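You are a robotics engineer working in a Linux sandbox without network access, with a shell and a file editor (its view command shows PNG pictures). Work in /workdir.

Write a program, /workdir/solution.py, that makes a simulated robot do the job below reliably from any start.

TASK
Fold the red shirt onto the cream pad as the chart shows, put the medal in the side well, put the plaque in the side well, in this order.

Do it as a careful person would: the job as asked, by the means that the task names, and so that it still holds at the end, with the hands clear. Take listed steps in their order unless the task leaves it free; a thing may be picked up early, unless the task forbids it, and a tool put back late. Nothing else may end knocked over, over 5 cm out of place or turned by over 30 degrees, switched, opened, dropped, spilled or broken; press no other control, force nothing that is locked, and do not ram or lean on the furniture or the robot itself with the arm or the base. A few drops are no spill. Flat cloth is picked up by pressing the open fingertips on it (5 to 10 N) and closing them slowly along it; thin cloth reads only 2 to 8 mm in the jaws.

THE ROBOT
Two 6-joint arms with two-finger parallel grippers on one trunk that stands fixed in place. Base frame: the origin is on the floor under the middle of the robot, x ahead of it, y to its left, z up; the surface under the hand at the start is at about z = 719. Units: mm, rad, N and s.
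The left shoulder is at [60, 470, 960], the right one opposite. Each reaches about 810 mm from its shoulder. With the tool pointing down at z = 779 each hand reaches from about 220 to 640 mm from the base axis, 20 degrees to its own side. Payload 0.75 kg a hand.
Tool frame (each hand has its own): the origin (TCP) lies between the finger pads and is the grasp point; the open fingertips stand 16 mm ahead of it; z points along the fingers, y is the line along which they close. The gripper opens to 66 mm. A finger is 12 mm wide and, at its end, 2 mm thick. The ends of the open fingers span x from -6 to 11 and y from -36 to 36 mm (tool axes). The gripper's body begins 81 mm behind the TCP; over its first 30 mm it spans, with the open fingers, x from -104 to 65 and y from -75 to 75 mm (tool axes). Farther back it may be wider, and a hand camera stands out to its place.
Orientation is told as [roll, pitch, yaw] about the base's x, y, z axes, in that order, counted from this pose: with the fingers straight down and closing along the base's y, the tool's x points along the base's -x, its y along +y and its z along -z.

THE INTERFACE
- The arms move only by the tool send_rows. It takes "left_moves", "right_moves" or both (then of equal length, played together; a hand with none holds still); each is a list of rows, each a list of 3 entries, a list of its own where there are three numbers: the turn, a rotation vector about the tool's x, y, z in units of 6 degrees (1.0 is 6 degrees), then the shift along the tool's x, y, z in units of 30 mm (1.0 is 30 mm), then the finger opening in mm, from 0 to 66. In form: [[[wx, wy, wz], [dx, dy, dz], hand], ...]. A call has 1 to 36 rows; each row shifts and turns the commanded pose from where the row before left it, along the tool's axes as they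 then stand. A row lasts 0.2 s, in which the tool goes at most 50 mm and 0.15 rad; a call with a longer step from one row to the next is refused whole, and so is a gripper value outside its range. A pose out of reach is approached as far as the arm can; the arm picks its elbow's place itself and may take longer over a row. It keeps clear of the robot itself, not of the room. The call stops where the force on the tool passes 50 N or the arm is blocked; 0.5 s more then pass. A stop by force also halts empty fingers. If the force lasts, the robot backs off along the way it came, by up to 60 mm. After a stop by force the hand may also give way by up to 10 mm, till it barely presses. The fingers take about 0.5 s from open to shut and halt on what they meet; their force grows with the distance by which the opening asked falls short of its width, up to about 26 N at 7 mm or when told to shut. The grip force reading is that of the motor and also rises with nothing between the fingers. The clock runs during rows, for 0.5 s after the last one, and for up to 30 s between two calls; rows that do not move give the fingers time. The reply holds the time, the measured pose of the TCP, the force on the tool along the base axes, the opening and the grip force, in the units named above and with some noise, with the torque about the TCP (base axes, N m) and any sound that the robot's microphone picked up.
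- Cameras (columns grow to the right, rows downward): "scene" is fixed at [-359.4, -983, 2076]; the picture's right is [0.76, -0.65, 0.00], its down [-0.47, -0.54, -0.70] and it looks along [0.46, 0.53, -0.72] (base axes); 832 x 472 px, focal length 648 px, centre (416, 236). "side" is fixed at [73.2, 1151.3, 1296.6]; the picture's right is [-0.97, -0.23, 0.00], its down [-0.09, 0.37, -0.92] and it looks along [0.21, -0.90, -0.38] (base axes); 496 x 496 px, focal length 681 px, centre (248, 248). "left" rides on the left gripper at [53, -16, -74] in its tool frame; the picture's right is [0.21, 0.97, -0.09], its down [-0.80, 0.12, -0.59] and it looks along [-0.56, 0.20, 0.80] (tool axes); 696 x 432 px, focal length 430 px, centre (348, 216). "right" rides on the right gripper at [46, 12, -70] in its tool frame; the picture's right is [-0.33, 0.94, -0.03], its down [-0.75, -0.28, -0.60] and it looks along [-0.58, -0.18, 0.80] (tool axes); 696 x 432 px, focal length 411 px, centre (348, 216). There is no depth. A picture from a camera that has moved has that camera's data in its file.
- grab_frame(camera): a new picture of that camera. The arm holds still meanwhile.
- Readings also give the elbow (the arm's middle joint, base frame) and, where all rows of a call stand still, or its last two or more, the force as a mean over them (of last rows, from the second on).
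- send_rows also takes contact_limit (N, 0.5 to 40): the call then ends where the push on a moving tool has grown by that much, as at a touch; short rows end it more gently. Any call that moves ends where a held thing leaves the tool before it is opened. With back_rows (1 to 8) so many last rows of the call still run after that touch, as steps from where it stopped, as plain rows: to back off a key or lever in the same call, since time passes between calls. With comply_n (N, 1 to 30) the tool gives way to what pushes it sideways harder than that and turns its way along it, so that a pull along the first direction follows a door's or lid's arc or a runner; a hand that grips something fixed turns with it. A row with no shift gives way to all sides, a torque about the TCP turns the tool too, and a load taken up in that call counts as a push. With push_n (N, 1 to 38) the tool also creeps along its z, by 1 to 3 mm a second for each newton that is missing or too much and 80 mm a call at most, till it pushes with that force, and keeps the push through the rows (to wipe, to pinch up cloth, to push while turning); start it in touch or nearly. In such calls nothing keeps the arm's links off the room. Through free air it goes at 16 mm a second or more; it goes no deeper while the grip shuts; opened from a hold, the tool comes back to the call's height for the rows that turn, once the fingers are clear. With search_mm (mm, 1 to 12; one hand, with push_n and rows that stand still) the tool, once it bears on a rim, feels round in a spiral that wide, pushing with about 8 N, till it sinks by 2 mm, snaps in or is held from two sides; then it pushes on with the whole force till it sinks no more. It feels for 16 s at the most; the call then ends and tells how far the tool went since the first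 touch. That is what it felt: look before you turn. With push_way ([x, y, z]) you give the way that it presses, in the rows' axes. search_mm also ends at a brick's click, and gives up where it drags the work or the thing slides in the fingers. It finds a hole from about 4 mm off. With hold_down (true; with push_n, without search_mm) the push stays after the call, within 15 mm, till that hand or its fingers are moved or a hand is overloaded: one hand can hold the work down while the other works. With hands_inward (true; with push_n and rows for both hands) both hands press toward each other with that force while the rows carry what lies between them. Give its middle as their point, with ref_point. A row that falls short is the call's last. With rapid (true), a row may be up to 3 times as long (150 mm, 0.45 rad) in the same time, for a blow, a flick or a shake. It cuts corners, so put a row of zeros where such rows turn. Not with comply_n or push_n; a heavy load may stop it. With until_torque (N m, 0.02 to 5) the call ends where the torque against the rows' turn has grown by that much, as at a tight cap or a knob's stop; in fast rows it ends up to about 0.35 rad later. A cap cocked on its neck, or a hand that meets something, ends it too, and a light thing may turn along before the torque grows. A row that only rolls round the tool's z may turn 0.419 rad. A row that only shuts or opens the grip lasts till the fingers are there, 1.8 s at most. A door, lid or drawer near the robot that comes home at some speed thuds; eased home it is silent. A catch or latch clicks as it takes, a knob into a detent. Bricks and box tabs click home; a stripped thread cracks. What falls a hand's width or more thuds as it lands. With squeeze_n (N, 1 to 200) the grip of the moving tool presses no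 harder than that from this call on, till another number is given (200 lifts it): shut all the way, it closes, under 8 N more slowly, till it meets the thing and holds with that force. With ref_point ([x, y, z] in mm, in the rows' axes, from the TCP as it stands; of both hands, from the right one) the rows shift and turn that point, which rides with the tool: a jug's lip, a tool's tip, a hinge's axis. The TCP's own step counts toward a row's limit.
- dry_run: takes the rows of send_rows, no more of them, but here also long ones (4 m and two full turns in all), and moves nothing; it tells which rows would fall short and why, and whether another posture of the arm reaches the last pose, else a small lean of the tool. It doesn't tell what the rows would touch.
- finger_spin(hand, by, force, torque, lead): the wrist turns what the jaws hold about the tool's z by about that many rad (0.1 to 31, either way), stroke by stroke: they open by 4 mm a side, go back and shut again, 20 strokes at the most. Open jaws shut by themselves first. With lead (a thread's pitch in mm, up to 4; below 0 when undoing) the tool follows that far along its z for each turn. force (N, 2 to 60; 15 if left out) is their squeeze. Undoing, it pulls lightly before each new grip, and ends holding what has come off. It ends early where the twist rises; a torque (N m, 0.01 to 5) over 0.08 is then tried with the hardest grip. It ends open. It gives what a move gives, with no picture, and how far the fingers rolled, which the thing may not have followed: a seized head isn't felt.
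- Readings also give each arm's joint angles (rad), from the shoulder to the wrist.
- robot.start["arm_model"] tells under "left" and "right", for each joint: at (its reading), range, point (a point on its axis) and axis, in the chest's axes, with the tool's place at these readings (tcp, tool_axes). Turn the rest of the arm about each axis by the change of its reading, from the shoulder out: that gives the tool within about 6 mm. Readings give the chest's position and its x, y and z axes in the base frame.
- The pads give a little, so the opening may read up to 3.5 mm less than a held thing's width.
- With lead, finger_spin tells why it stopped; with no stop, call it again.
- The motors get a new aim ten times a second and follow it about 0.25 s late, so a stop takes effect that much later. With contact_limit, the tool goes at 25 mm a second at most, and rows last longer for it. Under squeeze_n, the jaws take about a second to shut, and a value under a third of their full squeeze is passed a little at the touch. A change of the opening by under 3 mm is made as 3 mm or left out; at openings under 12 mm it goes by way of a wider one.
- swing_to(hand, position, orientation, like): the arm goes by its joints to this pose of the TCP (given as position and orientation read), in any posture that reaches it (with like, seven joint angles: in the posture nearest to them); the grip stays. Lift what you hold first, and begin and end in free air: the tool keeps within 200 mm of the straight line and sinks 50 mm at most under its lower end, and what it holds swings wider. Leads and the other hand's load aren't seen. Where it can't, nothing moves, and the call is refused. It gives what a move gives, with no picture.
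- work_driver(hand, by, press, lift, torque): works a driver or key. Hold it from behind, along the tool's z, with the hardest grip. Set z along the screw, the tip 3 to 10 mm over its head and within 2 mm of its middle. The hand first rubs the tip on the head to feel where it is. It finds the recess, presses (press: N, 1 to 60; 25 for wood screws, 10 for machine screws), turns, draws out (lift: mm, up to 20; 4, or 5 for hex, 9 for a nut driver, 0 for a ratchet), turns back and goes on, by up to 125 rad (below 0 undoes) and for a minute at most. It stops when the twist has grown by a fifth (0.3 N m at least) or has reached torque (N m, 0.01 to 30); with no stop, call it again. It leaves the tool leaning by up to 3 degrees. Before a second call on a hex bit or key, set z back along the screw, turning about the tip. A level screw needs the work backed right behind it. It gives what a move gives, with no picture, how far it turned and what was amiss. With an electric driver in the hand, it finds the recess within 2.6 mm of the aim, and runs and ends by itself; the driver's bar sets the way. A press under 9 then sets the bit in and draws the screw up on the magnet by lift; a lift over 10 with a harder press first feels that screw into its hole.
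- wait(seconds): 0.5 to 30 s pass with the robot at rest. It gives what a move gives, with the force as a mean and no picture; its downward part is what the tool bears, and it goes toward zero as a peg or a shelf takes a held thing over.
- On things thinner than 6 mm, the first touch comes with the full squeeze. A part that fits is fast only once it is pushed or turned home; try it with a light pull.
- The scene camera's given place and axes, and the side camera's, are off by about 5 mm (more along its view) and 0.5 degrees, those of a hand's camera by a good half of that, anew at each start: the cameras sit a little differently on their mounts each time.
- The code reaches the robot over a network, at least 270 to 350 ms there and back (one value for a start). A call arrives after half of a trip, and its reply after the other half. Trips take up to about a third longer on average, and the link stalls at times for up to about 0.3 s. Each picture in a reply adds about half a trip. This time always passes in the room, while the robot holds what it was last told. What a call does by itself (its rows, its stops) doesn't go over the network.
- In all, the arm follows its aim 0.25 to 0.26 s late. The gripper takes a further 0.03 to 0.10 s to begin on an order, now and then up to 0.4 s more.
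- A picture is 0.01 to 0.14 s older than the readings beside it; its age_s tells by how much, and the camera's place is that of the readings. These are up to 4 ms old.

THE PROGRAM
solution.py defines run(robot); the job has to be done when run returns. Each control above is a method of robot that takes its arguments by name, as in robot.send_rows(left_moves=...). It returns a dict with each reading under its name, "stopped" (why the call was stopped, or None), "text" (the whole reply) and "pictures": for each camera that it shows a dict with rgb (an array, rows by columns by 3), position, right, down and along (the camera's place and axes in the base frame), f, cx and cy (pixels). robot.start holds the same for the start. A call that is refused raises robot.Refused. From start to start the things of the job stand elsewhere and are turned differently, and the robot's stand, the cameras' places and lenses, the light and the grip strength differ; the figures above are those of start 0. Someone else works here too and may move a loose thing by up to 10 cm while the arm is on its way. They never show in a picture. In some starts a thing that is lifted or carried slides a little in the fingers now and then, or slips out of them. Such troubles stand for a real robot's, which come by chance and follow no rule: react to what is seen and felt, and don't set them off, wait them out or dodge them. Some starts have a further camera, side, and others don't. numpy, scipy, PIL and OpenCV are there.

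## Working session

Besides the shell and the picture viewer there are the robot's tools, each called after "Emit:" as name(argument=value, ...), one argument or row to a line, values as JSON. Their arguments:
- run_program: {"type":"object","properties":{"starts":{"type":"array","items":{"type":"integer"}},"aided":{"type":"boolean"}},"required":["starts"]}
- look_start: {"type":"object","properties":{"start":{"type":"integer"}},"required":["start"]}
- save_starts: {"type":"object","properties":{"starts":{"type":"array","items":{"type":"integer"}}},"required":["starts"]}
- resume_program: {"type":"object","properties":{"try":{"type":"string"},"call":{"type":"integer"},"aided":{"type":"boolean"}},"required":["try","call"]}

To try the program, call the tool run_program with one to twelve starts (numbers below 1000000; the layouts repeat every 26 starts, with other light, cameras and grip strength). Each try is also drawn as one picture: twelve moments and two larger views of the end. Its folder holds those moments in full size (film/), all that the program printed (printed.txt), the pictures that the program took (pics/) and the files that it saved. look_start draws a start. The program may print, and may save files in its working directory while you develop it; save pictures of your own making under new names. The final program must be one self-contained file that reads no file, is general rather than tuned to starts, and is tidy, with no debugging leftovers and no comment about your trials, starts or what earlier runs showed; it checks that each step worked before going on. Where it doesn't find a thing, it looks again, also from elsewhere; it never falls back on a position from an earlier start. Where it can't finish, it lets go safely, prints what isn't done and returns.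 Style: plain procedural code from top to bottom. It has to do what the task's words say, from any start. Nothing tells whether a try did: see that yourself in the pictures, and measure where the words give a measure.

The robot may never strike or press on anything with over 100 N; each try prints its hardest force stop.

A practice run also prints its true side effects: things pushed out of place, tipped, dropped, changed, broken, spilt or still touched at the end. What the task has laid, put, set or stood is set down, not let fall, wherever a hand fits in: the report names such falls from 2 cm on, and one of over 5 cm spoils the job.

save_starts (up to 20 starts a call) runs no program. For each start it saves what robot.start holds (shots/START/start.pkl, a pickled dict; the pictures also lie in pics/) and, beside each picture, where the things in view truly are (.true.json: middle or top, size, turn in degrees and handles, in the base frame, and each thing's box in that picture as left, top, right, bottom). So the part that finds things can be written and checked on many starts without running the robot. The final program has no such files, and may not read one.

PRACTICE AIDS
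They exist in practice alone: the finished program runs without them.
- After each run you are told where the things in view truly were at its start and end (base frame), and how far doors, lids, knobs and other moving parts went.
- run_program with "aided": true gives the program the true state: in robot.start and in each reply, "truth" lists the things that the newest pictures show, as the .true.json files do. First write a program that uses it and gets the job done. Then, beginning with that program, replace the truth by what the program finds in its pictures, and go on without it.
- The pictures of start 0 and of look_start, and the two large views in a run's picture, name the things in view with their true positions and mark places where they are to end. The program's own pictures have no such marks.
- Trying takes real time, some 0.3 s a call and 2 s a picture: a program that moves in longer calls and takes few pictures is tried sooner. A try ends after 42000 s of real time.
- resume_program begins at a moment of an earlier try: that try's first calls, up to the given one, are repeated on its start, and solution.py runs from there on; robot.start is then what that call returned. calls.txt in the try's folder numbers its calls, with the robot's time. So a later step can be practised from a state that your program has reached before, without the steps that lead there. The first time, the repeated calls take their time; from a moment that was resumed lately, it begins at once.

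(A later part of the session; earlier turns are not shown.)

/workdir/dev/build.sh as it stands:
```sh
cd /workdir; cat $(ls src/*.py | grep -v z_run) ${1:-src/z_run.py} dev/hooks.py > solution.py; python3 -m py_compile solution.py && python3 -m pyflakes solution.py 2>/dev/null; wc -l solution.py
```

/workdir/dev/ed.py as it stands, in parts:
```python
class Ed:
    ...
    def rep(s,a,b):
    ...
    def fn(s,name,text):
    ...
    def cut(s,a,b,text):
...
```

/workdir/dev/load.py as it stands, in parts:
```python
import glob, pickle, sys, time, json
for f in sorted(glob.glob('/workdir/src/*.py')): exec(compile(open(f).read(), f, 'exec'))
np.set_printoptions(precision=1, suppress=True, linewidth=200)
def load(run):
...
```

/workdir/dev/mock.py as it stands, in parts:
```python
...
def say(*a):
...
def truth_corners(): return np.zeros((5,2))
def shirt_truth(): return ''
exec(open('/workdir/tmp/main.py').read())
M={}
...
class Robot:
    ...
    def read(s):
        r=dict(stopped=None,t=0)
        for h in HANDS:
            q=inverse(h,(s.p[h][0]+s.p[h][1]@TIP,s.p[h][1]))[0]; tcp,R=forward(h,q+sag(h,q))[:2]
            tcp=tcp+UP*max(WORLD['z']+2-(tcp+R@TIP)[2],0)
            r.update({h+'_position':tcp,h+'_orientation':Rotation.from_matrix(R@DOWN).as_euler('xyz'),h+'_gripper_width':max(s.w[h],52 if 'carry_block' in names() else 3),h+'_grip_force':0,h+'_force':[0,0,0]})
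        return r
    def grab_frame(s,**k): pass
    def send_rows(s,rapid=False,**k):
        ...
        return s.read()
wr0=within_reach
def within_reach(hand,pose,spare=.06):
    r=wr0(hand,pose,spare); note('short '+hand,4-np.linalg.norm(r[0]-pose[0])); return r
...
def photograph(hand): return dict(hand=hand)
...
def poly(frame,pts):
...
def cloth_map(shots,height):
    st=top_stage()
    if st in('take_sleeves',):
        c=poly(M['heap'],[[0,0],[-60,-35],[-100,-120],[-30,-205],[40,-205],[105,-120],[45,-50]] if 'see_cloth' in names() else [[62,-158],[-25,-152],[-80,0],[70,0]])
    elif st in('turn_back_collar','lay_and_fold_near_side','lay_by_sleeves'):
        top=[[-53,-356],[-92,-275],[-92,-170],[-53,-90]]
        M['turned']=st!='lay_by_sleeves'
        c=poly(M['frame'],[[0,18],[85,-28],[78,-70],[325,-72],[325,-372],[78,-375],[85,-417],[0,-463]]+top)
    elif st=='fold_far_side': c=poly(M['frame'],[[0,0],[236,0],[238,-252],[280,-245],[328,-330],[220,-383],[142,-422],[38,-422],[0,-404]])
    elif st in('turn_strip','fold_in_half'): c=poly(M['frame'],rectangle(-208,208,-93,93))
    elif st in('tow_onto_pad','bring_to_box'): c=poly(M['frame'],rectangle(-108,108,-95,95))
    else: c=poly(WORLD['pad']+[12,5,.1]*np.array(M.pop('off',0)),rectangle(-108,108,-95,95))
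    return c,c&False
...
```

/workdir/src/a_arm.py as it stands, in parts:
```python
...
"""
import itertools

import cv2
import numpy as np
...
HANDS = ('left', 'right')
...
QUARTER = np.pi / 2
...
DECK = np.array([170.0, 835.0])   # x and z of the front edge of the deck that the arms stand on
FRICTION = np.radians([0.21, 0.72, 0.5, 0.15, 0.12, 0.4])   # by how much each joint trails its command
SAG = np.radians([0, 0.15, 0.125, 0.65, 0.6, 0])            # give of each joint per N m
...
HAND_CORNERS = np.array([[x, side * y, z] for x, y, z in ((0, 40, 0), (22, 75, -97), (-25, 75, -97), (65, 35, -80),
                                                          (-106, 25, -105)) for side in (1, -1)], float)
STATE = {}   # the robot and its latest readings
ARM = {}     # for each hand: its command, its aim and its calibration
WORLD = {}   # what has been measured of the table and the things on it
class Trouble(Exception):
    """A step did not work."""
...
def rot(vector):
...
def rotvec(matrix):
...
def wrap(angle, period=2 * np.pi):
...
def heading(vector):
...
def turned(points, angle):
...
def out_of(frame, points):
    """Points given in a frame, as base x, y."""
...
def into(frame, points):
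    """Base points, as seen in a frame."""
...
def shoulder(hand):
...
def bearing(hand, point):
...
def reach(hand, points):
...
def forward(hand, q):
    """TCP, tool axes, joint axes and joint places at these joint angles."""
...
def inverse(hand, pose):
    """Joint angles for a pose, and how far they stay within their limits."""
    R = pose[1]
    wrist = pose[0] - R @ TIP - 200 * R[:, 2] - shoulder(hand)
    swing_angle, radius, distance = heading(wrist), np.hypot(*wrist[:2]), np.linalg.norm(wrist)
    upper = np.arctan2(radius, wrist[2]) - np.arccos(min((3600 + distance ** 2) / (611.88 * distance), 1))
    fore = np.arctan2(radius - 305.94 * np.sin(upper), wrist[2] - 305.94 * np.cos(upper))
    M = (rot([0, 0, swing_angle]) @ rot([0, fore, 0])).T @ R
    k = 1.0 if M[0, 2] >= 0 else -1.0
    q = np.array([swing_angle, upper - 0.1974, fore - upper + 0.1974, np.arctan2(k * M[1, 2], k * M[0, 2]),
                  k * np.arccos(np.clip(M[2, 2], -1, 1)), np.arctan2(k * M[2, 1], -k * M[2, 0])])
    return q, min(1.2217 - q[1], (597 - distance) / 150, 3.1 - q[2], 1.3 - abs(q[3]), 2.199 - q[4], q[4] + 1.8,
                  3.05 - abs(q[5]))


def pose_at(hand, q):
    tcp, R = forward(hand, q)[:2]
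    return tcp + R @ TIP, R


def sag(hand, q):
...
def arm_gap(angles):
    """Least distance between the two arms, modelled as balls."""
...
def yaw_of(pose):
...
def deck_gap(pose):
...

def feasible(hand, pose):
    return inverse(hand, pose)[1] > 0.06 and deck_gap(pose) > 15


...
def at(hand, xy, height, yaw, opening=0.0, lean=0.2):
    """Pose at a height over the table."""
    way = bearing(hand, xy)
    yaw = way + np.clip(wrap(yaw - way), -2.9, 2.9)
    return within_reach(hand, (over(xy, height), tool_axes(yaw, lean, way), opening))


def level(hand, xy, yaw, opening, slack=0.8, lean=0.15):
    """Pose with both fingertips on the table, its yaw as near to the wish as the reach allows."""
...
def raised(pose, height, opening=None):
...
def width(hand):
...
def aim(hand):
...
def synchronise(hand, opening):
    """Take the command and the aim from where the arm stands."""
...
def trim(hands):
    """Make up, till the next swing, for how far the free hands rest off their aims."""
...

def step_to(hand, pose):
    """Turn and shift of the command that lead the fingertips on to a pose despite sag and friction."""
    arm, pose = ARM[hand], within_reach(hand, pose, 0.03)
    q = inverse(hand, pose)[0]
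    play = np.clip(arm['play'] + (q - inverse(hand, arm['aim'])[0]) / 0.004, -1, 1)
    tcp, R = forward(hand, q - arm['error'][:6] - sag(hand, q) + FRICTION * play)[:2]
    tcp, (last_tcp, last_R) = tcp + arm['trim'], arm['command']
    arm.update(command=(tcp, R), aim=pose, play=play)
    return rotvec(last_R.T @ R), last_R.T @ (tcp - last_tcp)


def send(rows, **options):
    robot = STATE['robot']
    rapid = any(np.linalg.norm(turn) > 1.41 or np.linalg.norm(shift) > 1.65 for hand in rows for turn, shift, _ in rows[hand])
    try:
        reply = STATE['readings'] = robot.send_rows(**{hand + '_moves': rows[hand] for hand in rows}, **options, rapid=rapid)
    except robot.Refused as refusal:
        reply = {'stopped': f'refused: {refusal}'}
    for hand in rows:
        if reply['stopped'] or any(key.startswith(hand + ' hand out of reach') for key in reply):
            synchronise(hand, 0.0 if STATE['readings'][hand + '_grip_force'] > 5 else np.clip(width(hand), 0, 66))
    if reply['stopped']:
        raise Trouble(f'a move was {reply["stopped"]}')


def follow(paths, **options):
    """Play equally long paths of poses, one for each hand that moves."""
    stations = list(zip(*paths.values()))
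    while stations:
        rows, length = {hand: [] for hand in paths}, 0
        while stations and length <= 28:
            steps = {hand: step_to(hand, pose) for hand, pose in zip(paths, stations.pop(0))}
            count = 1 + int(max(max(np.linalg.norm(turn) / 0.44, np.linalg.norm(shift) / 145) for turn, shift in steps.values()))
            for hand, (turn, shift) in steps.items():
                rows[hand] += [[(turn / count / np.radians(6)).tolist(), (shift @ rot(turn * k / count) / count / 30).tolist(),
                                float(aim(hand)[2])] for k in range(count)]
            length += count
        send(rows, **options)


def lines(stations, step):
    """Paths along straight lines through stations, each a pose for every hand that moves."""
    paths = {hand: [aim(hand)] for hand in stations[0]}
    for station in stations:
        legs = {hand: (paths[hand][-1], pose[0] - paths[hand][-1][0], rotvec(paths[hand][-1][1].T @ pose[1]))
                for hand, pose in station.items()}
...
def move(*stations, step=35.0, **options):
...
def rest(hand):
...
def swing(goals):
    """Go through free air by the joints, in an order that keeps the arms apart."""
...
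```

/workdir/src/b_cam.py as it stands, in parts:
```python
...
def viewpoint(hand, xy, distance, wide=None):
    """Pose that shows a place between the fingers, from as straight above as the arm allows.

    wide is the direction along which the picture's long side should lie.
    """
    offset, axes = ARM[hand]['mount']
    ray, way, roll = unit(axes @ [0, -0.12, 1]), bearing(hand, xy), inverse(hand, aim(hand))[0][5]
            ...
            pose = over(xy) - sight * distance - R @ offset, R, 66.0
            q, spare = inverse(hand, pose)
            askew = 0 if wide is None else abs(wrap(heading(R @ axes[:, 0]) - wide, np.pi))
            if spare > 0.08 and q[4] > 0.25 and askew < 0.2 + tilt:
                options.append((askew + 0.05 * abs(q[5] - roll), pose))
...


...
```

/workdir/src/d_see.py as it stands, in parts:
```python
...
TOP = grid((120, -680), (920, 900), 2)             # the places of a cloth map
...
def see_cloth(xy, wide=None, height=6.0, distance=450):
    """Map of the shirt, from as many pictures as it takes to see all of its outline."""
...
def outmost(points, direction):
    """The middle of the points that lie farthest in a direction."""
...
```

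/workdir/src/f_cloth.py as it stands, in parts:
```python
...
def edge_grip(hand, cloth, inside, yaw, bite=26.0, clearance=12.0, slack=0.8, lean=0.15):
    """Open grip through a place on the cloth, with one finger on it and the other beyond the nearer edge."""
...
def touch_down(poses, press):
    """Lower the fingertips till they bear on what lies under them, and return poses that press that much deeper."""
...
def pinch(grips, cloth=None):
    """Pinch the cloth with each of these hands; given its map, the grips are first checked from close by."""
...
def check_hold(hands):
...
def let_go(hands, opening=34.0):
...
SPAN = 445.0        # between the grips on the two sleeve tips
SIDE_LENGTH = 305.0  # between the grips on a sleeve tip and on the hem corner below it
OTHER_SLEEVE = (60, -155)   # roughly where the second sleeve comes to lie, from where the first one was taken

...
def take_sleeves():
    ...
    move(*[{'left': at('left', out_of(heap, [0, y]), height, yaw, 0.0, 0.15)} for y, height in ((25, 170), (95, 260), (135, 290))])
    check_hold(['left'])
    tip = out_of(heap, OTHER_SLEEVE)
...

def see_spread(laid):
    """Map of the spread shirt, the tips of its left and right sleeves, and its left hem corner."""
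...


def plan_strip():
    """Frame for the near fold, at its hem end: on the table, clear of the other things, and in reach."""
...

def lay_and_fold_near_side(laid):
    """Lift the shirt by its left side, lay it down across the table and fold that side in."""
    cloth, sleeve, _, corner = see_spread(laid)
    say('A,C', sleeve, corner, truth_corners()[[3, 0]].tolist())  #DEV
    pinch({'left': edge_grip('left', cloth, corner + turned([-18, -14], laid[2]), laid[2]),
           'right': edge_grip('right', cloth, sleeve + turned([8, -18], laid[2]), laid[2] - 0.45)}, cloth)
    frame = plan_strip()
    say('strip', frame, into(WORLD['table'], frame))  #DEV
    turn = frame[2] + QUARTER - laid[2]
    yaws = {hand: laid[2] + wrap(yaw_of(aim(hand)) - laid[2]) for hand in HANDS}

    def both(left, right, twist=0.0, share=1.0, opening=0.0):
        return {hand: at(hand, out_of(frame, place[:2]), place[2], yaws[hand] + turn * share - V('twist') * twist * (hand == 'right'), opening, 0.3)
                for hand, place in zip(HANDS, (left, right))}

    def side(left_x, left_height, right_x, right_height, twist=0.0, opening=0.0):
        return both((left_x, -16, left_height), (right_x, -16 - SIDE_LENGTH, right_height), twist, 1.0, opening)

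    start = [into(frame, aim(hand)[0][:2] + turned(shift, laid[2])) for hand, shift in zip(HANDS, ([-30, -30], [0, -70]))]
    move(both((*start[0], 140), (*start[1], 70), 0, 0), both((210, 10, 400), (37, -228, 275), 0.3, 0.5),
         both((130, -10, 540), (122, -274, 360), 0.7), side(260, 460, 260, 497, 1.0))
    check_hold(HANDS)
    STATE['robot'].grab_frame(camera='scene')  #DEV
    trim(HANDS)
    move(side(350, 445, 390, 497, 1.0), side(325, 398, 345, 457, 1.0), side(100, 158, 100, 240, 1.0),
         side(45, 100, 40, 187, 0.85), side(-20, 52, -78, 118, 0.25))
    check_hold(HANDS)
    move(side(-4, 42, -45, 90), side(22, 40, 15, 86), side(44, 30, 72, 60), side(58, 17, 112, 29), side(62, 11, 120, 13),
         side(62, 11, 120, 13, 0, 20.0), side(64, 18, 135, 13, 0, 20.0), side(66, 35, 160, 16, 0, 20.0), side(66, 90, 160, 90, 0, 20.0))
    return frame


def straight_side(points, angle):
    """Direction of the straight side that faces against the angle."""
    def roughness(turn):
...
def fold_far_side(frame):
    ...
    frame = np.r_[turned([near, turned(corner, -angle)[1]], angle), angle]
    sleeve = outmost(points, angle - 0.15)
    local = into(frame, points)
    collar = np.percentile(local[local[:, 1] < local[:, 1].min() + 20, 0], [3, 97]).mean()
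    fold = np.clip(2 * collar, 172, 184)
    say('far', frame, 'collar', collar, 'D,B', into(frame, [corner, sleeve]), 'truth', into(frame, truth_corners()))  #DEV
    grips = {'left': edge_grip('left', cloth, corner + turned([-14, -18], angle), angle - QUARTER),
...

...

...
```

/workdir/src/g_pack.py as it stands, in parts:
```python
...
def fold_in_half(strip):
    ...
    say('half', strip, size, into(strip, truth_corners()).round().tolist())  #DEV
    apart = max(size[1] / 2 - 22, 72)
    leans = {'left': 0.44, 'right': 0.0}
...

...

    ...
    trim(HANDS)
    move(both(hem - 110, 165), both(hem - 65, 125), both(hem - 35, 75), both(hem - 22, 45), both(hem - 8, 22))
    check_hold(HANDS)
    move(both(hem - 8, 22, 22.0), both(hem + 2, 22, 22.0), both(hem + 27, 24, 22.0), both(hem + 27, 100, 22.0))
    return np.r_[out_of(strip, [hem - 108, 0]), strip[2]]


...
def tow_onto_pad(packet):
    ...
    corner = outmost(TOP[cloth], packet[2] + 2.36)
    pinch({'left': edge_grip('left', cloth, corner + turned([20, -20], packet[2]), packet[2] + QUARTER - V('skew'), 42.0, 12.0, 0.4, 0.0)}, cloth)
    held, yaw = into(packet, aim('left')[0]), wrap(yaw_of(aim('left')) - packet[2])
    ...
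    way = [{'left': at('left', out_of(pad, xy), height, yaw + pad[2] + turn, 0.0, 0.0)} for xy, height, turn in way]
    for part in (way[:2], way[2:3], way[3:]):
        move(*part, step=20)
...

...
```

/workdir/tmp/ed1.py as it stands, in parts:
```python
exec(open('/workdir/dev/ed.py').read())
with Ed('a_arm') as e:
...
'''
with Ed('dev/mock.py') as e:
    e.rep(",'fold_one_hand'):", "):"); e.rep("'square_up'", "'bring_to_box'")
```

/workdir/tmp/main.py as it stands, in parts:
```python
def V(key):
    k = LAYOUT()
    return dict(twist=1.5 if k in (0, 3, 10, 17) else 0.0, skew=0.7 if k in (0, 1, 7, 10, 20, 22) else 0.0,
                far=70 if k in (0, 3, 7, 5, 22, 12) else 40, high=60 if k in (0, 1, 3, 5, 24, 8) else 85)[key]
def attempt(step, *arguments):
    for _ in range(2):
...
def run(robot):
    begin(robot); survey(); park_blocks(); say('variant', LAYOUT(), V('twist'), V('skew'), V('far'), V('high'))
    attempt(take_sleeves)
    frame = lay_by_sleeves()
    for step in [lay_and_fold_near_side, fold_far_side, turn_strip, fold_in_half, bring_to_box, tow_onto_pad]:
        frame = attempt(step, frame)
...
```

View /workdir/tmp/m.png

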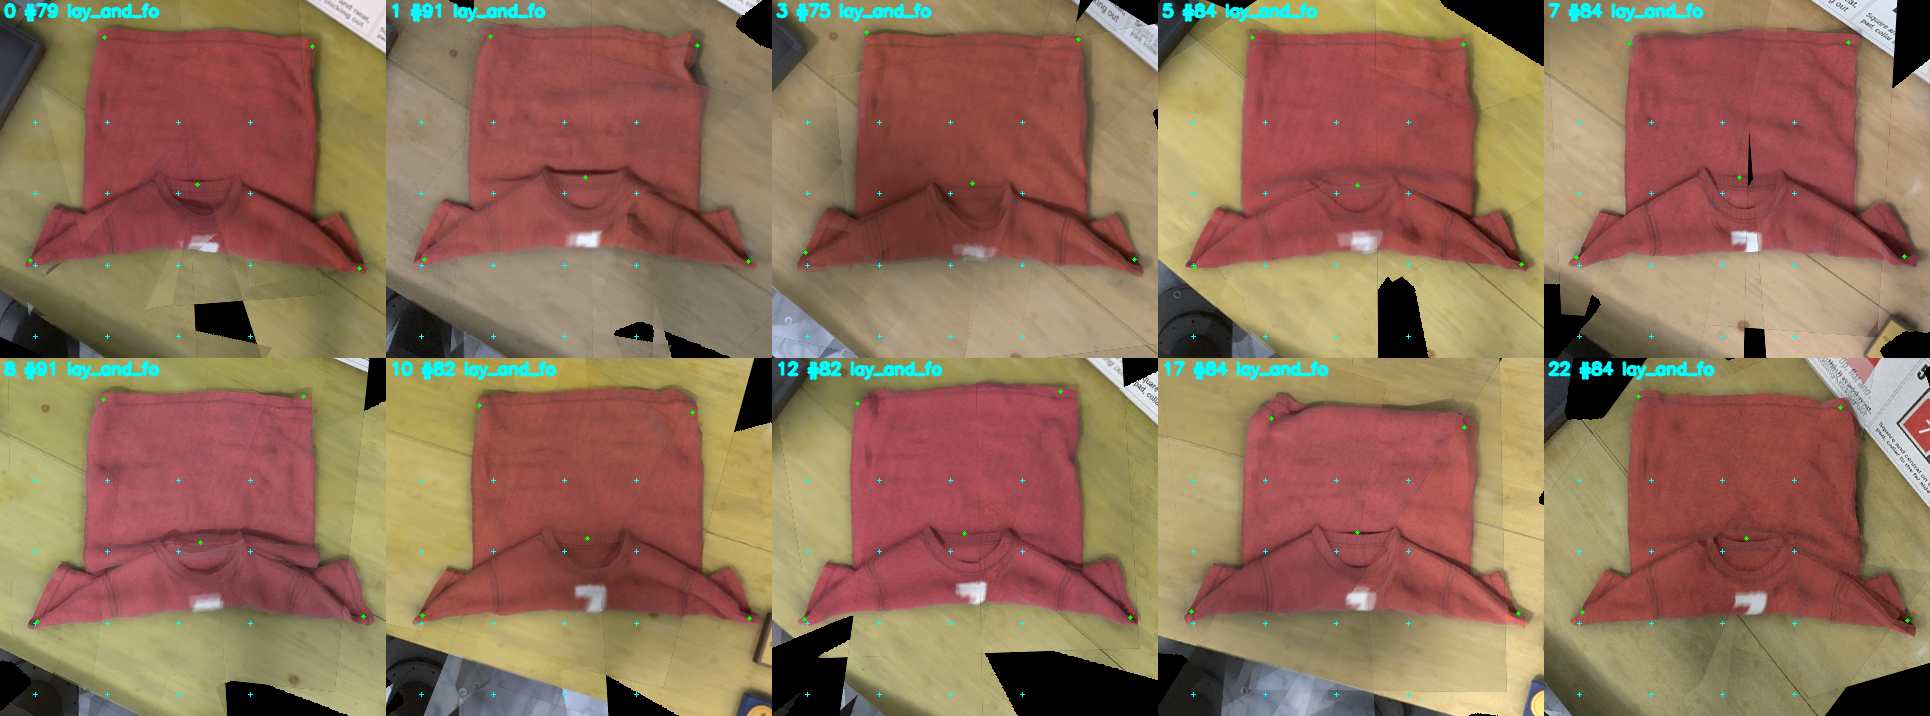

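```bash
cd /workdir && cp src/f_cloth.py tmp/f_cloth_v5.py && cat > tmp/ed2.py <<'E'
exec(open('/workdir/dev/ed.py').read())
with Ed('a_arm') as e:
    e.rep("FRICTION = ", "LIMITS = np.array([[-3.0, -1.8, 0.58, -1.6, 0.1, -3.04], [3.0, 1.215, 3.1, 1.6, 2.19, 3.04]])   # the joints' usable ranges\nFRICTION = ")
    e.rep('"""Joint angles for a pose, and how far they stay within their limits."""', '"""Joint angles for a pose."""')
    e.cut("    k = 1.0 if M[0, 2]", "\n\n\ndef pose_at", '''    return np.array([swing_angle, upper - 0.1974, fore - upper + 0.1974, np.arctan2(M[1, 2], M[0, 2]),
                     np.arccos(np.clip(M[2, 2], -1, 1)), np.arctan2(M[2, 1], -M[2, 0])])''')
    e.fn('feasible', '''
def feasible(hand, pose, spare=1.0):
    q = inverse(hand, pose)
    return bool(np.all(np.minimum(q - LIMITS[0], LIMITS[1] - q) > spare * SPARE)) and deck_gap(pose) > 15 * spare
''')
    e.rep("FRICTION = ", "SPARE = np.array([0.06, 0.05, 0.1, 0.3, 0.15, 0.12])   # kept free at their ends when planning\nFRICTION = ")
    e.fn('within_reach', '''
def within_reach(hand, pose, spare=1.0):
    """The pose, with the tool leaning as far as the deck and the arm need, or else drawn toward the shoulder."""
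    def misfit(q):
        point, R = pose_at(hand, q)
        return np.r_[(point - pose[0]) * [1, 1, 3], 8 * rotvec(R.T @ pose[1]), 3 * min(deck_gap((point, R)) - 16 * spare, 0)]

    if feasible(hand, pose, spare):
        return pose
    low, high = LIMITS[0] + spare * SPARE, LIMITS[1] - spare * SPARE
    q = least_squares(misfit, np.clip(inverse(hand, pose), low, high), bounds=(low, high), ftol=1e-4, max_nfev=60).x
    return *pose_at(hand, q), pose[2]
''')
    e.fn('step_to', '''
def step_to(hand, pose):
    """Turn and shift of the command that lead the fingertips on to a pose despite sag and friction."""
    arm, pose = ARM[hand], within_reach(hand, pose, 0.5)
    play = np.clip(arm['play'] + (inverse(hand, pose) - inverse(hand, arm['aim'])) / 0.004, -1, 1)
    q = inverse(hand, (pose[0] + arm['trim'], pose[1]))
    tcp, R = forward(hand, np.clip(q - arm['error'][:6] - sag(hand, q) + FRICTION * play, *LIMITS))[:2]
    last_tcp, last_R = arm['command']
    arm.update(command=(tcp, R), aim=pose, play=play)
    return rotvec(last_R.T @ R), last_R.T @ (tcp - last_tcp)
''')
    e.fn('send', '''
def send(rows, **options):
    """Play rows, and return how many were played before one fell short."""
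    robot = STATE['robot']
    rapid = any(np.linalg.norm(turn) > 1.41 or np.linalg.norm(shift) > 1.65 for hand in rows for turn, shift, _ in rows[hand])
    try:
        reply = STATE['readings'] = robot.send_rows(**{hand + '_moves': rows[hand] for hand in rows}, **options, rapid=rapid)
    except robot.Refused as refusal:
        reply = {'stopped': f'refused: {refusal}'}
    short = re.search(r'row (\\d+)', ' '.join(str(reply[key]) for key in reply if 'out of reach' in key))
    if reply['stopped'] or short:
        for hand in rows:
            synchronise(hand, 0.0 if STATE['readings'][hand + '_grip_force'] > 5 else np.clip(width(hand), 0, 66))
    if reply['stopped']:
        raise Trouble(f'a move was {reply["stopped"]}')
    return int(short.group(1)) - 1 if short else np.inf
''')
    e.fn('follow', '''
def follow(paths, **options):
    """Play equally long paths of poses, one for each hand that moves. Poses that fall short on the way are skipped."""
    stations, done = list(zip(*paths.values())), 0
    while done < len(stations):
        rows, reached = {hand: [] for hand in paths}, []
        while done < len(stations) and len(reached) <= 28:
            steps = {hand: step_to(hand, pose) for hand, pose in zip(paths, stations[done])}
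            count = 1 + int(max(max(np.linalg.norm(turn) / 0.44, np.linalg.norm(shift) / 145) for turn, shift in steps.values()))
            for hand, (turn, shift) in steps.items():
                rows[hand] += [[(turn / count / np.radians(6)).tolist(), (shift @ rot(turn * k / count) / count / 30).tolist(),
                                float(aim(hand)[2])] for k in range(count)]
            done += 1
            reached += [done] * count
        played = send(rows, **options)
        if played < len(reached):
            done = reached[played]
            if done == len(stations):
                raise Trouble('a move fell short')
''')
    e.rep("import itertools\n", "import itertools\nimport re\n")
    e.rep("np.clip(wrap(yaw - way), -2.9, 2.9)", "np.clip(wrap(yaw - way), -2.85, 2.85)")
with Ed('b_cam') as e:
    e.rep("q, spare = inverse(hand, pose)", "q = inverse(hand, pose)")
    e.rep("if spare > 0.08 and q[4] > 0.25 and askew", "if feasible(hand, pose) and askew")
import re,glob
for f in glob.glob('/workdir/src/*.py')+['/workdir/dev/mock.py']:
    s=open(f).read(); out=''; i=0
    while True:
        j=s.find('inverse(',i)
        if j<0: break
        k=j+8; d=1
        while d: d+={'(':1,')':-1}.get(s[k],0); k+=1
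        out+=s[i:k]; i=k+3 if s[k:k+3]=='[0]' else k
    open(f,'w').write(out+s[i:])
with Ed('f_cloth') as e:
    e.fn('see_spread', '''
def open_collar(laid):
    """The collar comes down flapped over the back: hold the back down and wipe the collar off it."""
    cloth = see_cloth(out_of(laid, [130, -200]), laid[2] + QUARTER, distance=520)
    points = TOP[cloth]
    along = into(laid, points)[:, 0]
    if (along < 70).sum() < 100 or (along > 150).sum() < 2000:
        raise Trouble('the shirt does not lie spread')
    left, right = (outmost(points, laid[2] + turn) for turn in (2.0, -2.0))
    angle = heading(left - right) - QUARTER
    laid = np.r_[(left + right) / 2 + turned([0, 227], angle), angle]
    say('spread', laid, np.linalg.norm(left - right), into(laid, truth_corners()).round().tolist())  #DEV
    if V('open') == 'pluck':
        grip = level('right', out_of(laid, [112, -172]), angle + 0.1, 58.0, 0.4)
        swing({'left': rest('left'), 'right': raised(grip, 100)})
        pose = touch_down({'right': grip}, -3.0)['right']
        move({'right': raised(pose, 3)}, {'right': pose}, {'right': raised(pose, 0, 0.0)})
        move(*[{'right': at('right', out_of(laid, [x, -172]), height, yaw_of(grip))} for x, height in ((90, 55), (25, 75), (-35, 50), (-70, 12))])
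        let_go(['right'])
        return laid
    hold = at('left', out_of(laid, [225, -142]), 0, angle - QUARTER, 0.0, 0.35)
    stroke = [level('right', out_of(laid, [x, -142]), angle + 0.37, 66.0, 0.4, 0.25) for x in np.linspace(V('from'), -100, 5)]
    swing({'left': raised(hold, 100), 'right': raised(stroke[0], 100)})
    pressed = touch_down({'left': hold, 'right': stroke[0]}, V('press'))
    move({'left': raised(pressed['left'], -11)})
    move(*[{'right': raised(pose, pressed['right'][0][2] - pose[0][2])} for pose in stroke[:3]], step=22)
    photograph('right')  #DEV
    move(*[{'right': raised(pose, pressed['right'][0][2] - pose[0][2])} for pose in stroke[3:]], step=22)
    photograph('right')  #DEV
    move({hand: raised(aim(hand), 100) for hand in HANDS})
    return laid


def fold_near_sleeve(laid):
    """Fold the left sleeve onto the back."""
    cloth = see_cloth(out_of(laid, [110, -200]), laid[2] + QUARTER, distance=520)
    points = TOP[cloth]
    sleeve, corner = outmost(points, laid[2] + 1.8), outmost(points, laid[2] + 0.8)
    pivot = outmost(points[abs(np.linalg.norm(points - sleeve, axis=1) - 179) < 3], laid[2] + np.pi)
    say('sleeve', into(laid, [sleeve, pivot, corner]).round().tolist(), into(laid, truth_corners()).round().tolist())  #DEV
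    if into(laid, pivot)[0] > -30:
        raise Trouble('the collar is not open')
    fold = np.r_[pivot, heading(corner - pivot) + 0.02]
    x, flap = into(fold, sleeve)
    swing({'left': rest('left')})
    pinch({'right': edge_grip('right', cloth, sleeve + turned([6, -18], laid[2]), laid[2] - 0.3)}, cloth)
    yaw = yaw_of(aim('right'))
    move(*[{'right': at('right', out_of(fold, [x, -share * flap]), height, yaw, opening)}
           for share, height, opening in ((-0.65, 55, 0), (-0.26, 72, 0), (0.13, 68, 0), (0.48, 55, 0), (0.74, 30, 0), (0.8, 18, 0),
                                          (0.8, 18, 20), (0.87, 18, 20), (1.03, 21, 20), (1.03, 90, 20))])
    return laid
''')
    e.fn('lay_and_fold_near_side', '''
def lay_and_fold_near_side(laid):
    """Lift the shirt by its left shoulder and hem corner, lay it down across the table and fold that corner in."""
    cloth = see_cloth(out_of(laid, [120, -240]), laid[2], distance=520)
    points = TOP[cloth]
    top, corner = outmost(points, laid[2] + 2.22), outmost(points, laid[2] + 0.9)
    say('P,C', into(laid, [top, corner]).round().tolist(), into(laid, truth_corners()).round().tolist())  #DEV
    pinch({'left': edge_grip('left', cloth, corner + turned([-18, -14], laid[2]), laid[2]),
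           'right': edge_grip('right', cloth, top + turned([14, -14], laid[2]), laid[2])}, cloth)
    frame = plan_strip()
    say('strip', frame, into(WORLD['table'], frame))  #DEV
    turn = frame[2] + QUARTER - laid[2]
    yaws = {hand: laid[2] + wrap(yaw_of(aim(hand)) - laid[2]) for hand in HANDS}
    span = np.clip(np.linalg.norm(aim('left')[0] - aim('right')[0]), 350, 378) - 3
    say('span', np.linalg.norm(aim('left')[0] - aim('right')[0]))  #DEV

    def both(left, right, share=1.0, opening=0.0):
        return {hand: at(hand, out_of(frame, place[:2]), place[2], yaws[hand] + turn * share, opening, 0.3)
                for hand, place in zip(HANDS, (left, right))}

    def side(left_x, left_height, right_x=20, right_height=10, opening=0.0):
        return both((left_x, -16, left_height), (right_x, -16 - span, right_height), 1.0, opening)

    start = [into(frame, aim(hand)[0][:2] + turned([0, -50], laid[2])) for hand in HANDS]
    move(both((*start[0], 150), (*start[1], 90), 0), side(220, 402, 220, 340))
    check_hold(HANDS)
    STATE['robot'].grab_frame(camera='scene')  #DEV
    trim(HANDS)
    move(side(360, 397, 360, 335), side(320, 357, 320, 295), side(45, 110, 65, 55), side(-20, 52, 20, 14))
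    check_hold(HANDS)
    move(side(-4, 42), side(22, 40), side(44, 30), side(58, 17), side(62, 11),
         side(62, 11, opening=20.0), side(64, 18, 20, 14, 24.0), side(66, 35, 20, 35, 24.0), side(66, 90, 20, 90, 24.0))
    return frame
''')
    e.rep("fold = np.clip(2 * collar, 172, 184)", "fold = 168")
    e.rep("SIDE_LENGTH = 305.0  # between the grips on a sleeve tip and on the hem corner below it\n", "")
    e.rep("sleeve = outmost(points, angle - 0.15)", "sleeve = outmost(points[reach('right', points) < 710], angle - 0.15)")
    e.rep("""'D,B', into(frame, [corner, sleeve]), 'truth', into(frame, truth_corners()))""", """'D,B', into(frame, [corner, sleeve]).round().tolist(), into(frame, truth_corners()).round().tolist())""")
with Ed('g_pack') as e:
    e.rep(" - V('skew')", ""); e.rep("V('far')", "75"); e.rep("V('high')", "60")
    e.rep("max(size[1] / 2 - 22, 72)", "max(size[1] / 2 - 22, 69)")
    e.rep("both(hem - 35, 75), both(hem - 22, 45), both(hem - 8, 22))", "both(hem - 30, 75), both(hem - 14, 45), both(hem, 22))")
    e.rep("both(hem - 8, 22, 22.0), both(hem + 2, 22, 22.0), both(hem + 27, 24, 22.0), both(hem + 27, 100, 22.0)", "both(hem, 22, 22.0), both(hem + 10, 22, 22.0), both(hem + 35, 24, 22.0), both(hem + 35, 100, 22.0)")
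    e.cut("    for part in (way[:2]", "    check_hold(['left'])", "    move(*way, step=20)\n")
with Ed('tmp/main.py') as e:
    e.cut("    return dict(twist", "def attempt", "    return {'open': 'pluck' if k in (1, 8, 12) else 'wipe', 'from': 96 if k in (0, 3, 10, 20, 24) else 130, 'press': 4.0 if k in (0, 5, 7, 10, 24) else 2.0}[key]\n")
    e.rep("V('twist'), V('skew'), V('far'), V('high')", "V('open'), V('from'), V('press')")
    e.rep("[lay_and_fold_near_side", "[open_collar, fold_near_sleeve, lay_and_fold_near_side")
with Ed('dev/mock.py') as e:
    e.rep("def within_reach(hand,pose,spare=.06)", "def within_reach(hand,pose,spare=1.)")
    e.cut("    elif st in('turn_back_collar'", "    elif st=='fold_far_side'", '''    elif st in('open_collar','fold_near_sleeve'):
        top=[[-40,-356],[-75,-275],[-75,-170],[-40,-90]] if st!='open_collar' else [[20,-222]]
        c=poly(M['frame'],[[0,8],[85,-28],[78,-70],[325,-72],[325,-372],[78,-375],[85,-417],[0,-463]]+top)
    elif st=='lay_and_fold_near_side': c=poly(M['frame'],[[325,-72],[325,-372],[78,-375],[85,-417],[0,-463],[-75,-275],[-75,-170],[-62,-142]])
''')
E
python3 tmp/ed2.py && sh dev/build.sh tmp/main.py && time python3 dev/mock.py; grep -n "inverse(" src/*.py | cut -c1-150
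```

```text
1355 solution.py
0 calls 102 rows 661 {'open_collar gap': -50}
1 calls 110 rows 692 {}
2 calls 111 rows 717 {'open_collar gap': -55}
3 calls 112 rows 692 {'open_collar gap': -24}
5 calls 107 rows 703 {'open_collar gap': -53}
7 calls 112 rows 724 {'open_collar gap': -56}
10 calls 107 rows 734 {'open_collar gap': -50}
17 calls 109 rows 730 {'lay_by_sleeves short right': -22, 'open_collar gap': -41}
20 calls 103 rows 676 {'lay_by_sleeves short right': -48, 'open_collar gap': -33}
22 calls 112 rows 679 {'open_collar gap': -54}
24 calls 112 rows 715 {'lay_by_sleeves short right': -100, 'open_collar gap': -8}
25 calls 111 rows 689 {'open_collar gap': -71}
src/a_arm.py:116:def inverse(hand, pose):
src/a_arm.py:167:    q = inverse(hand, pose)
src/a_arm.py:180:    q = least_squares(misfit, np.clip(inverse(hand, pose), low, high), bounds=(low, high), ftol=1e-4, max_nfev=60).x
src/a_arm.py:216:    return pose_at(hand, inverse(hand, read_pose(hand)) + ARM[hand]['error'][:6])
src/a_arm.py:233:    q = inverse(hand, read_pose(hand))
src/a_arm.py:247:    play = np.clip(arm['play'] + (inverse(hand, pose) - inverse(hand, arm['aim'])) / 0.004, -1, 1)
src/a_arm.py:248:    q = inverse(hand, (pose[0] + arm['trim'], pose[1]))
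src/a_arm.py:317:        now, gaps = {hand: inverse(hand, aim(hand)) for hand in HANDS}, []
src/a_arm.py:319:            then = {**now, **{hand: inverse(hand, pose) for hand, pose in leg.items()}}
src/a_arm.py:331:        ends = {hand: (inverse(hand, aim(hand)), inverse(hand, pose)) for hand, pose in leg.items()}
src/b_cam.py:25:    shot['q'] = inverse(hand, (shot['position'] - R @ offset, R))
src/b_cam.py:35:    ray, way, roll = unit(axes @ [0, -0.12, 1]), bearing(hand, xy), inverse(hand, aim(hand))[5]
src/b_cam.py:42:            q = inverse(hand, pose)
src/c_cal.py:165:        read = inverse(hand, aim(hand)) - ARM[hand]['error'][:6]
src/e_blocks.py:41:                options.append((sum(inverse(hand, pose)[5] ** 2 for pose in poses), poses))
src/e_blocks.py:66:            ends = [inverse(hand, pose) for pose in (take, put)]
real	0m48.556s
user	0m48.401s
sys	0m0.144s
```

```bash
cd /workdir && cat > tmp/t.py <<'E'
exec(open('/workdir/dev/load.py').read())
WORLD['z']=719
for hx,hy,dyaw,lean,rl in [(225,-142,0,.35,.25),(260,-135,0,.7,.35),(260,-135,0,.8,.5),(260,-135,1.5,.6,.35),(260,-135,1.0,.7,.45),(240,-135,1.0,.7,.45),(280,-135,1.0,.6,.45)]:
    out=[]
    for laid in ([278,110,.45],[278,-81,.7],[364,53,.7],[278,60,.6]):
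        laid=np.array(laid,float); p=out_of(laid,[hx,hy])
        hold=at('left',p,0,bearing('left',p)+dyaw,0,lean)
        out+=[round(arm_gap({'left':inverse('left',hold),'right':inverse('right',level('right',out_of(laid,[x,-142]),laid[2]+.37,66,.4,rl))})) for x in (96,130)]
    print(hx,hy,dyaw,lean,rl,out,round(((hold[0]+HAND_CORNERS[2:]@hold[1].T)[:,2]-719).min()))
E
python3 tmp/t.py
```

```text
225 -142 0 0.35 0.25 [-36, -53, 2, -31, 4, 5, -32, -53] 53
260 -135 0 0.7 0.35 [11, -15, 41, 17, 39, 40, 21, -5] 27
260 -135 0 0.8 0.5 [15, -7, 61, 36, 41, 41, 60, 34] 10
260 -135 1.5 0.6 0.35 [22, -3, 51, 26, 48, 48, 32, 6] 37
260 -135 1.0 0.7 0.45 [39, 7, 56, 25, 50, 50, 44, 13] 27
240 -135 1.0 0.7 0.45 [21, -10, 39, 10, 33, 33, 27, -4] 29
280 -135 1.0 0.6 0.45 [55, 25, 73, 41, 68, 67, 63, 30] 30
```

```bash
cd /workdir && python3 - <<'E'
exec(open('/workdir/dev/ed.py').read())
with Ed('f_cloth') as e:
    e.rep("hold = at('left', out_of(laid, [225, -142]), 0, angle - QUARTER, 0.0, 0.35)", "hold = at('left', out_of(laid, [275, -135]), 0, 0.6, 0.0, 0.52)")
    e.rep("66.0, 0.4, 0.25)", "66.0, 0.4, 0.45)")
with Ed('tmp/main.py') as e: e.rep("else 130","else 115")
E
sh dev/build.sh tmp/main.py && python3 dev/mock.py
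```

```text
1355 solution.py
0 calls 102 rows 663 {}
1 calls 110 rows 692 {}
2 calls 111 rows 717 {}
3 calls 111 rows 694 {}
5 calls 107 rows 704 {}
7 calls 112 rows 726 {}
10 calls 107 rows 734 {}
17 calls 109 rows 730 {'lay_by_sleeves short right': -22}
20 calls 102 rows 677 {'lay_by_sleeves short right': -48}
22 calls 111 rows 682 {}
24 calls 112 rows 717 {'lay_by_sleeves short right': -100}
25 calls 111 rows 689 {}
```

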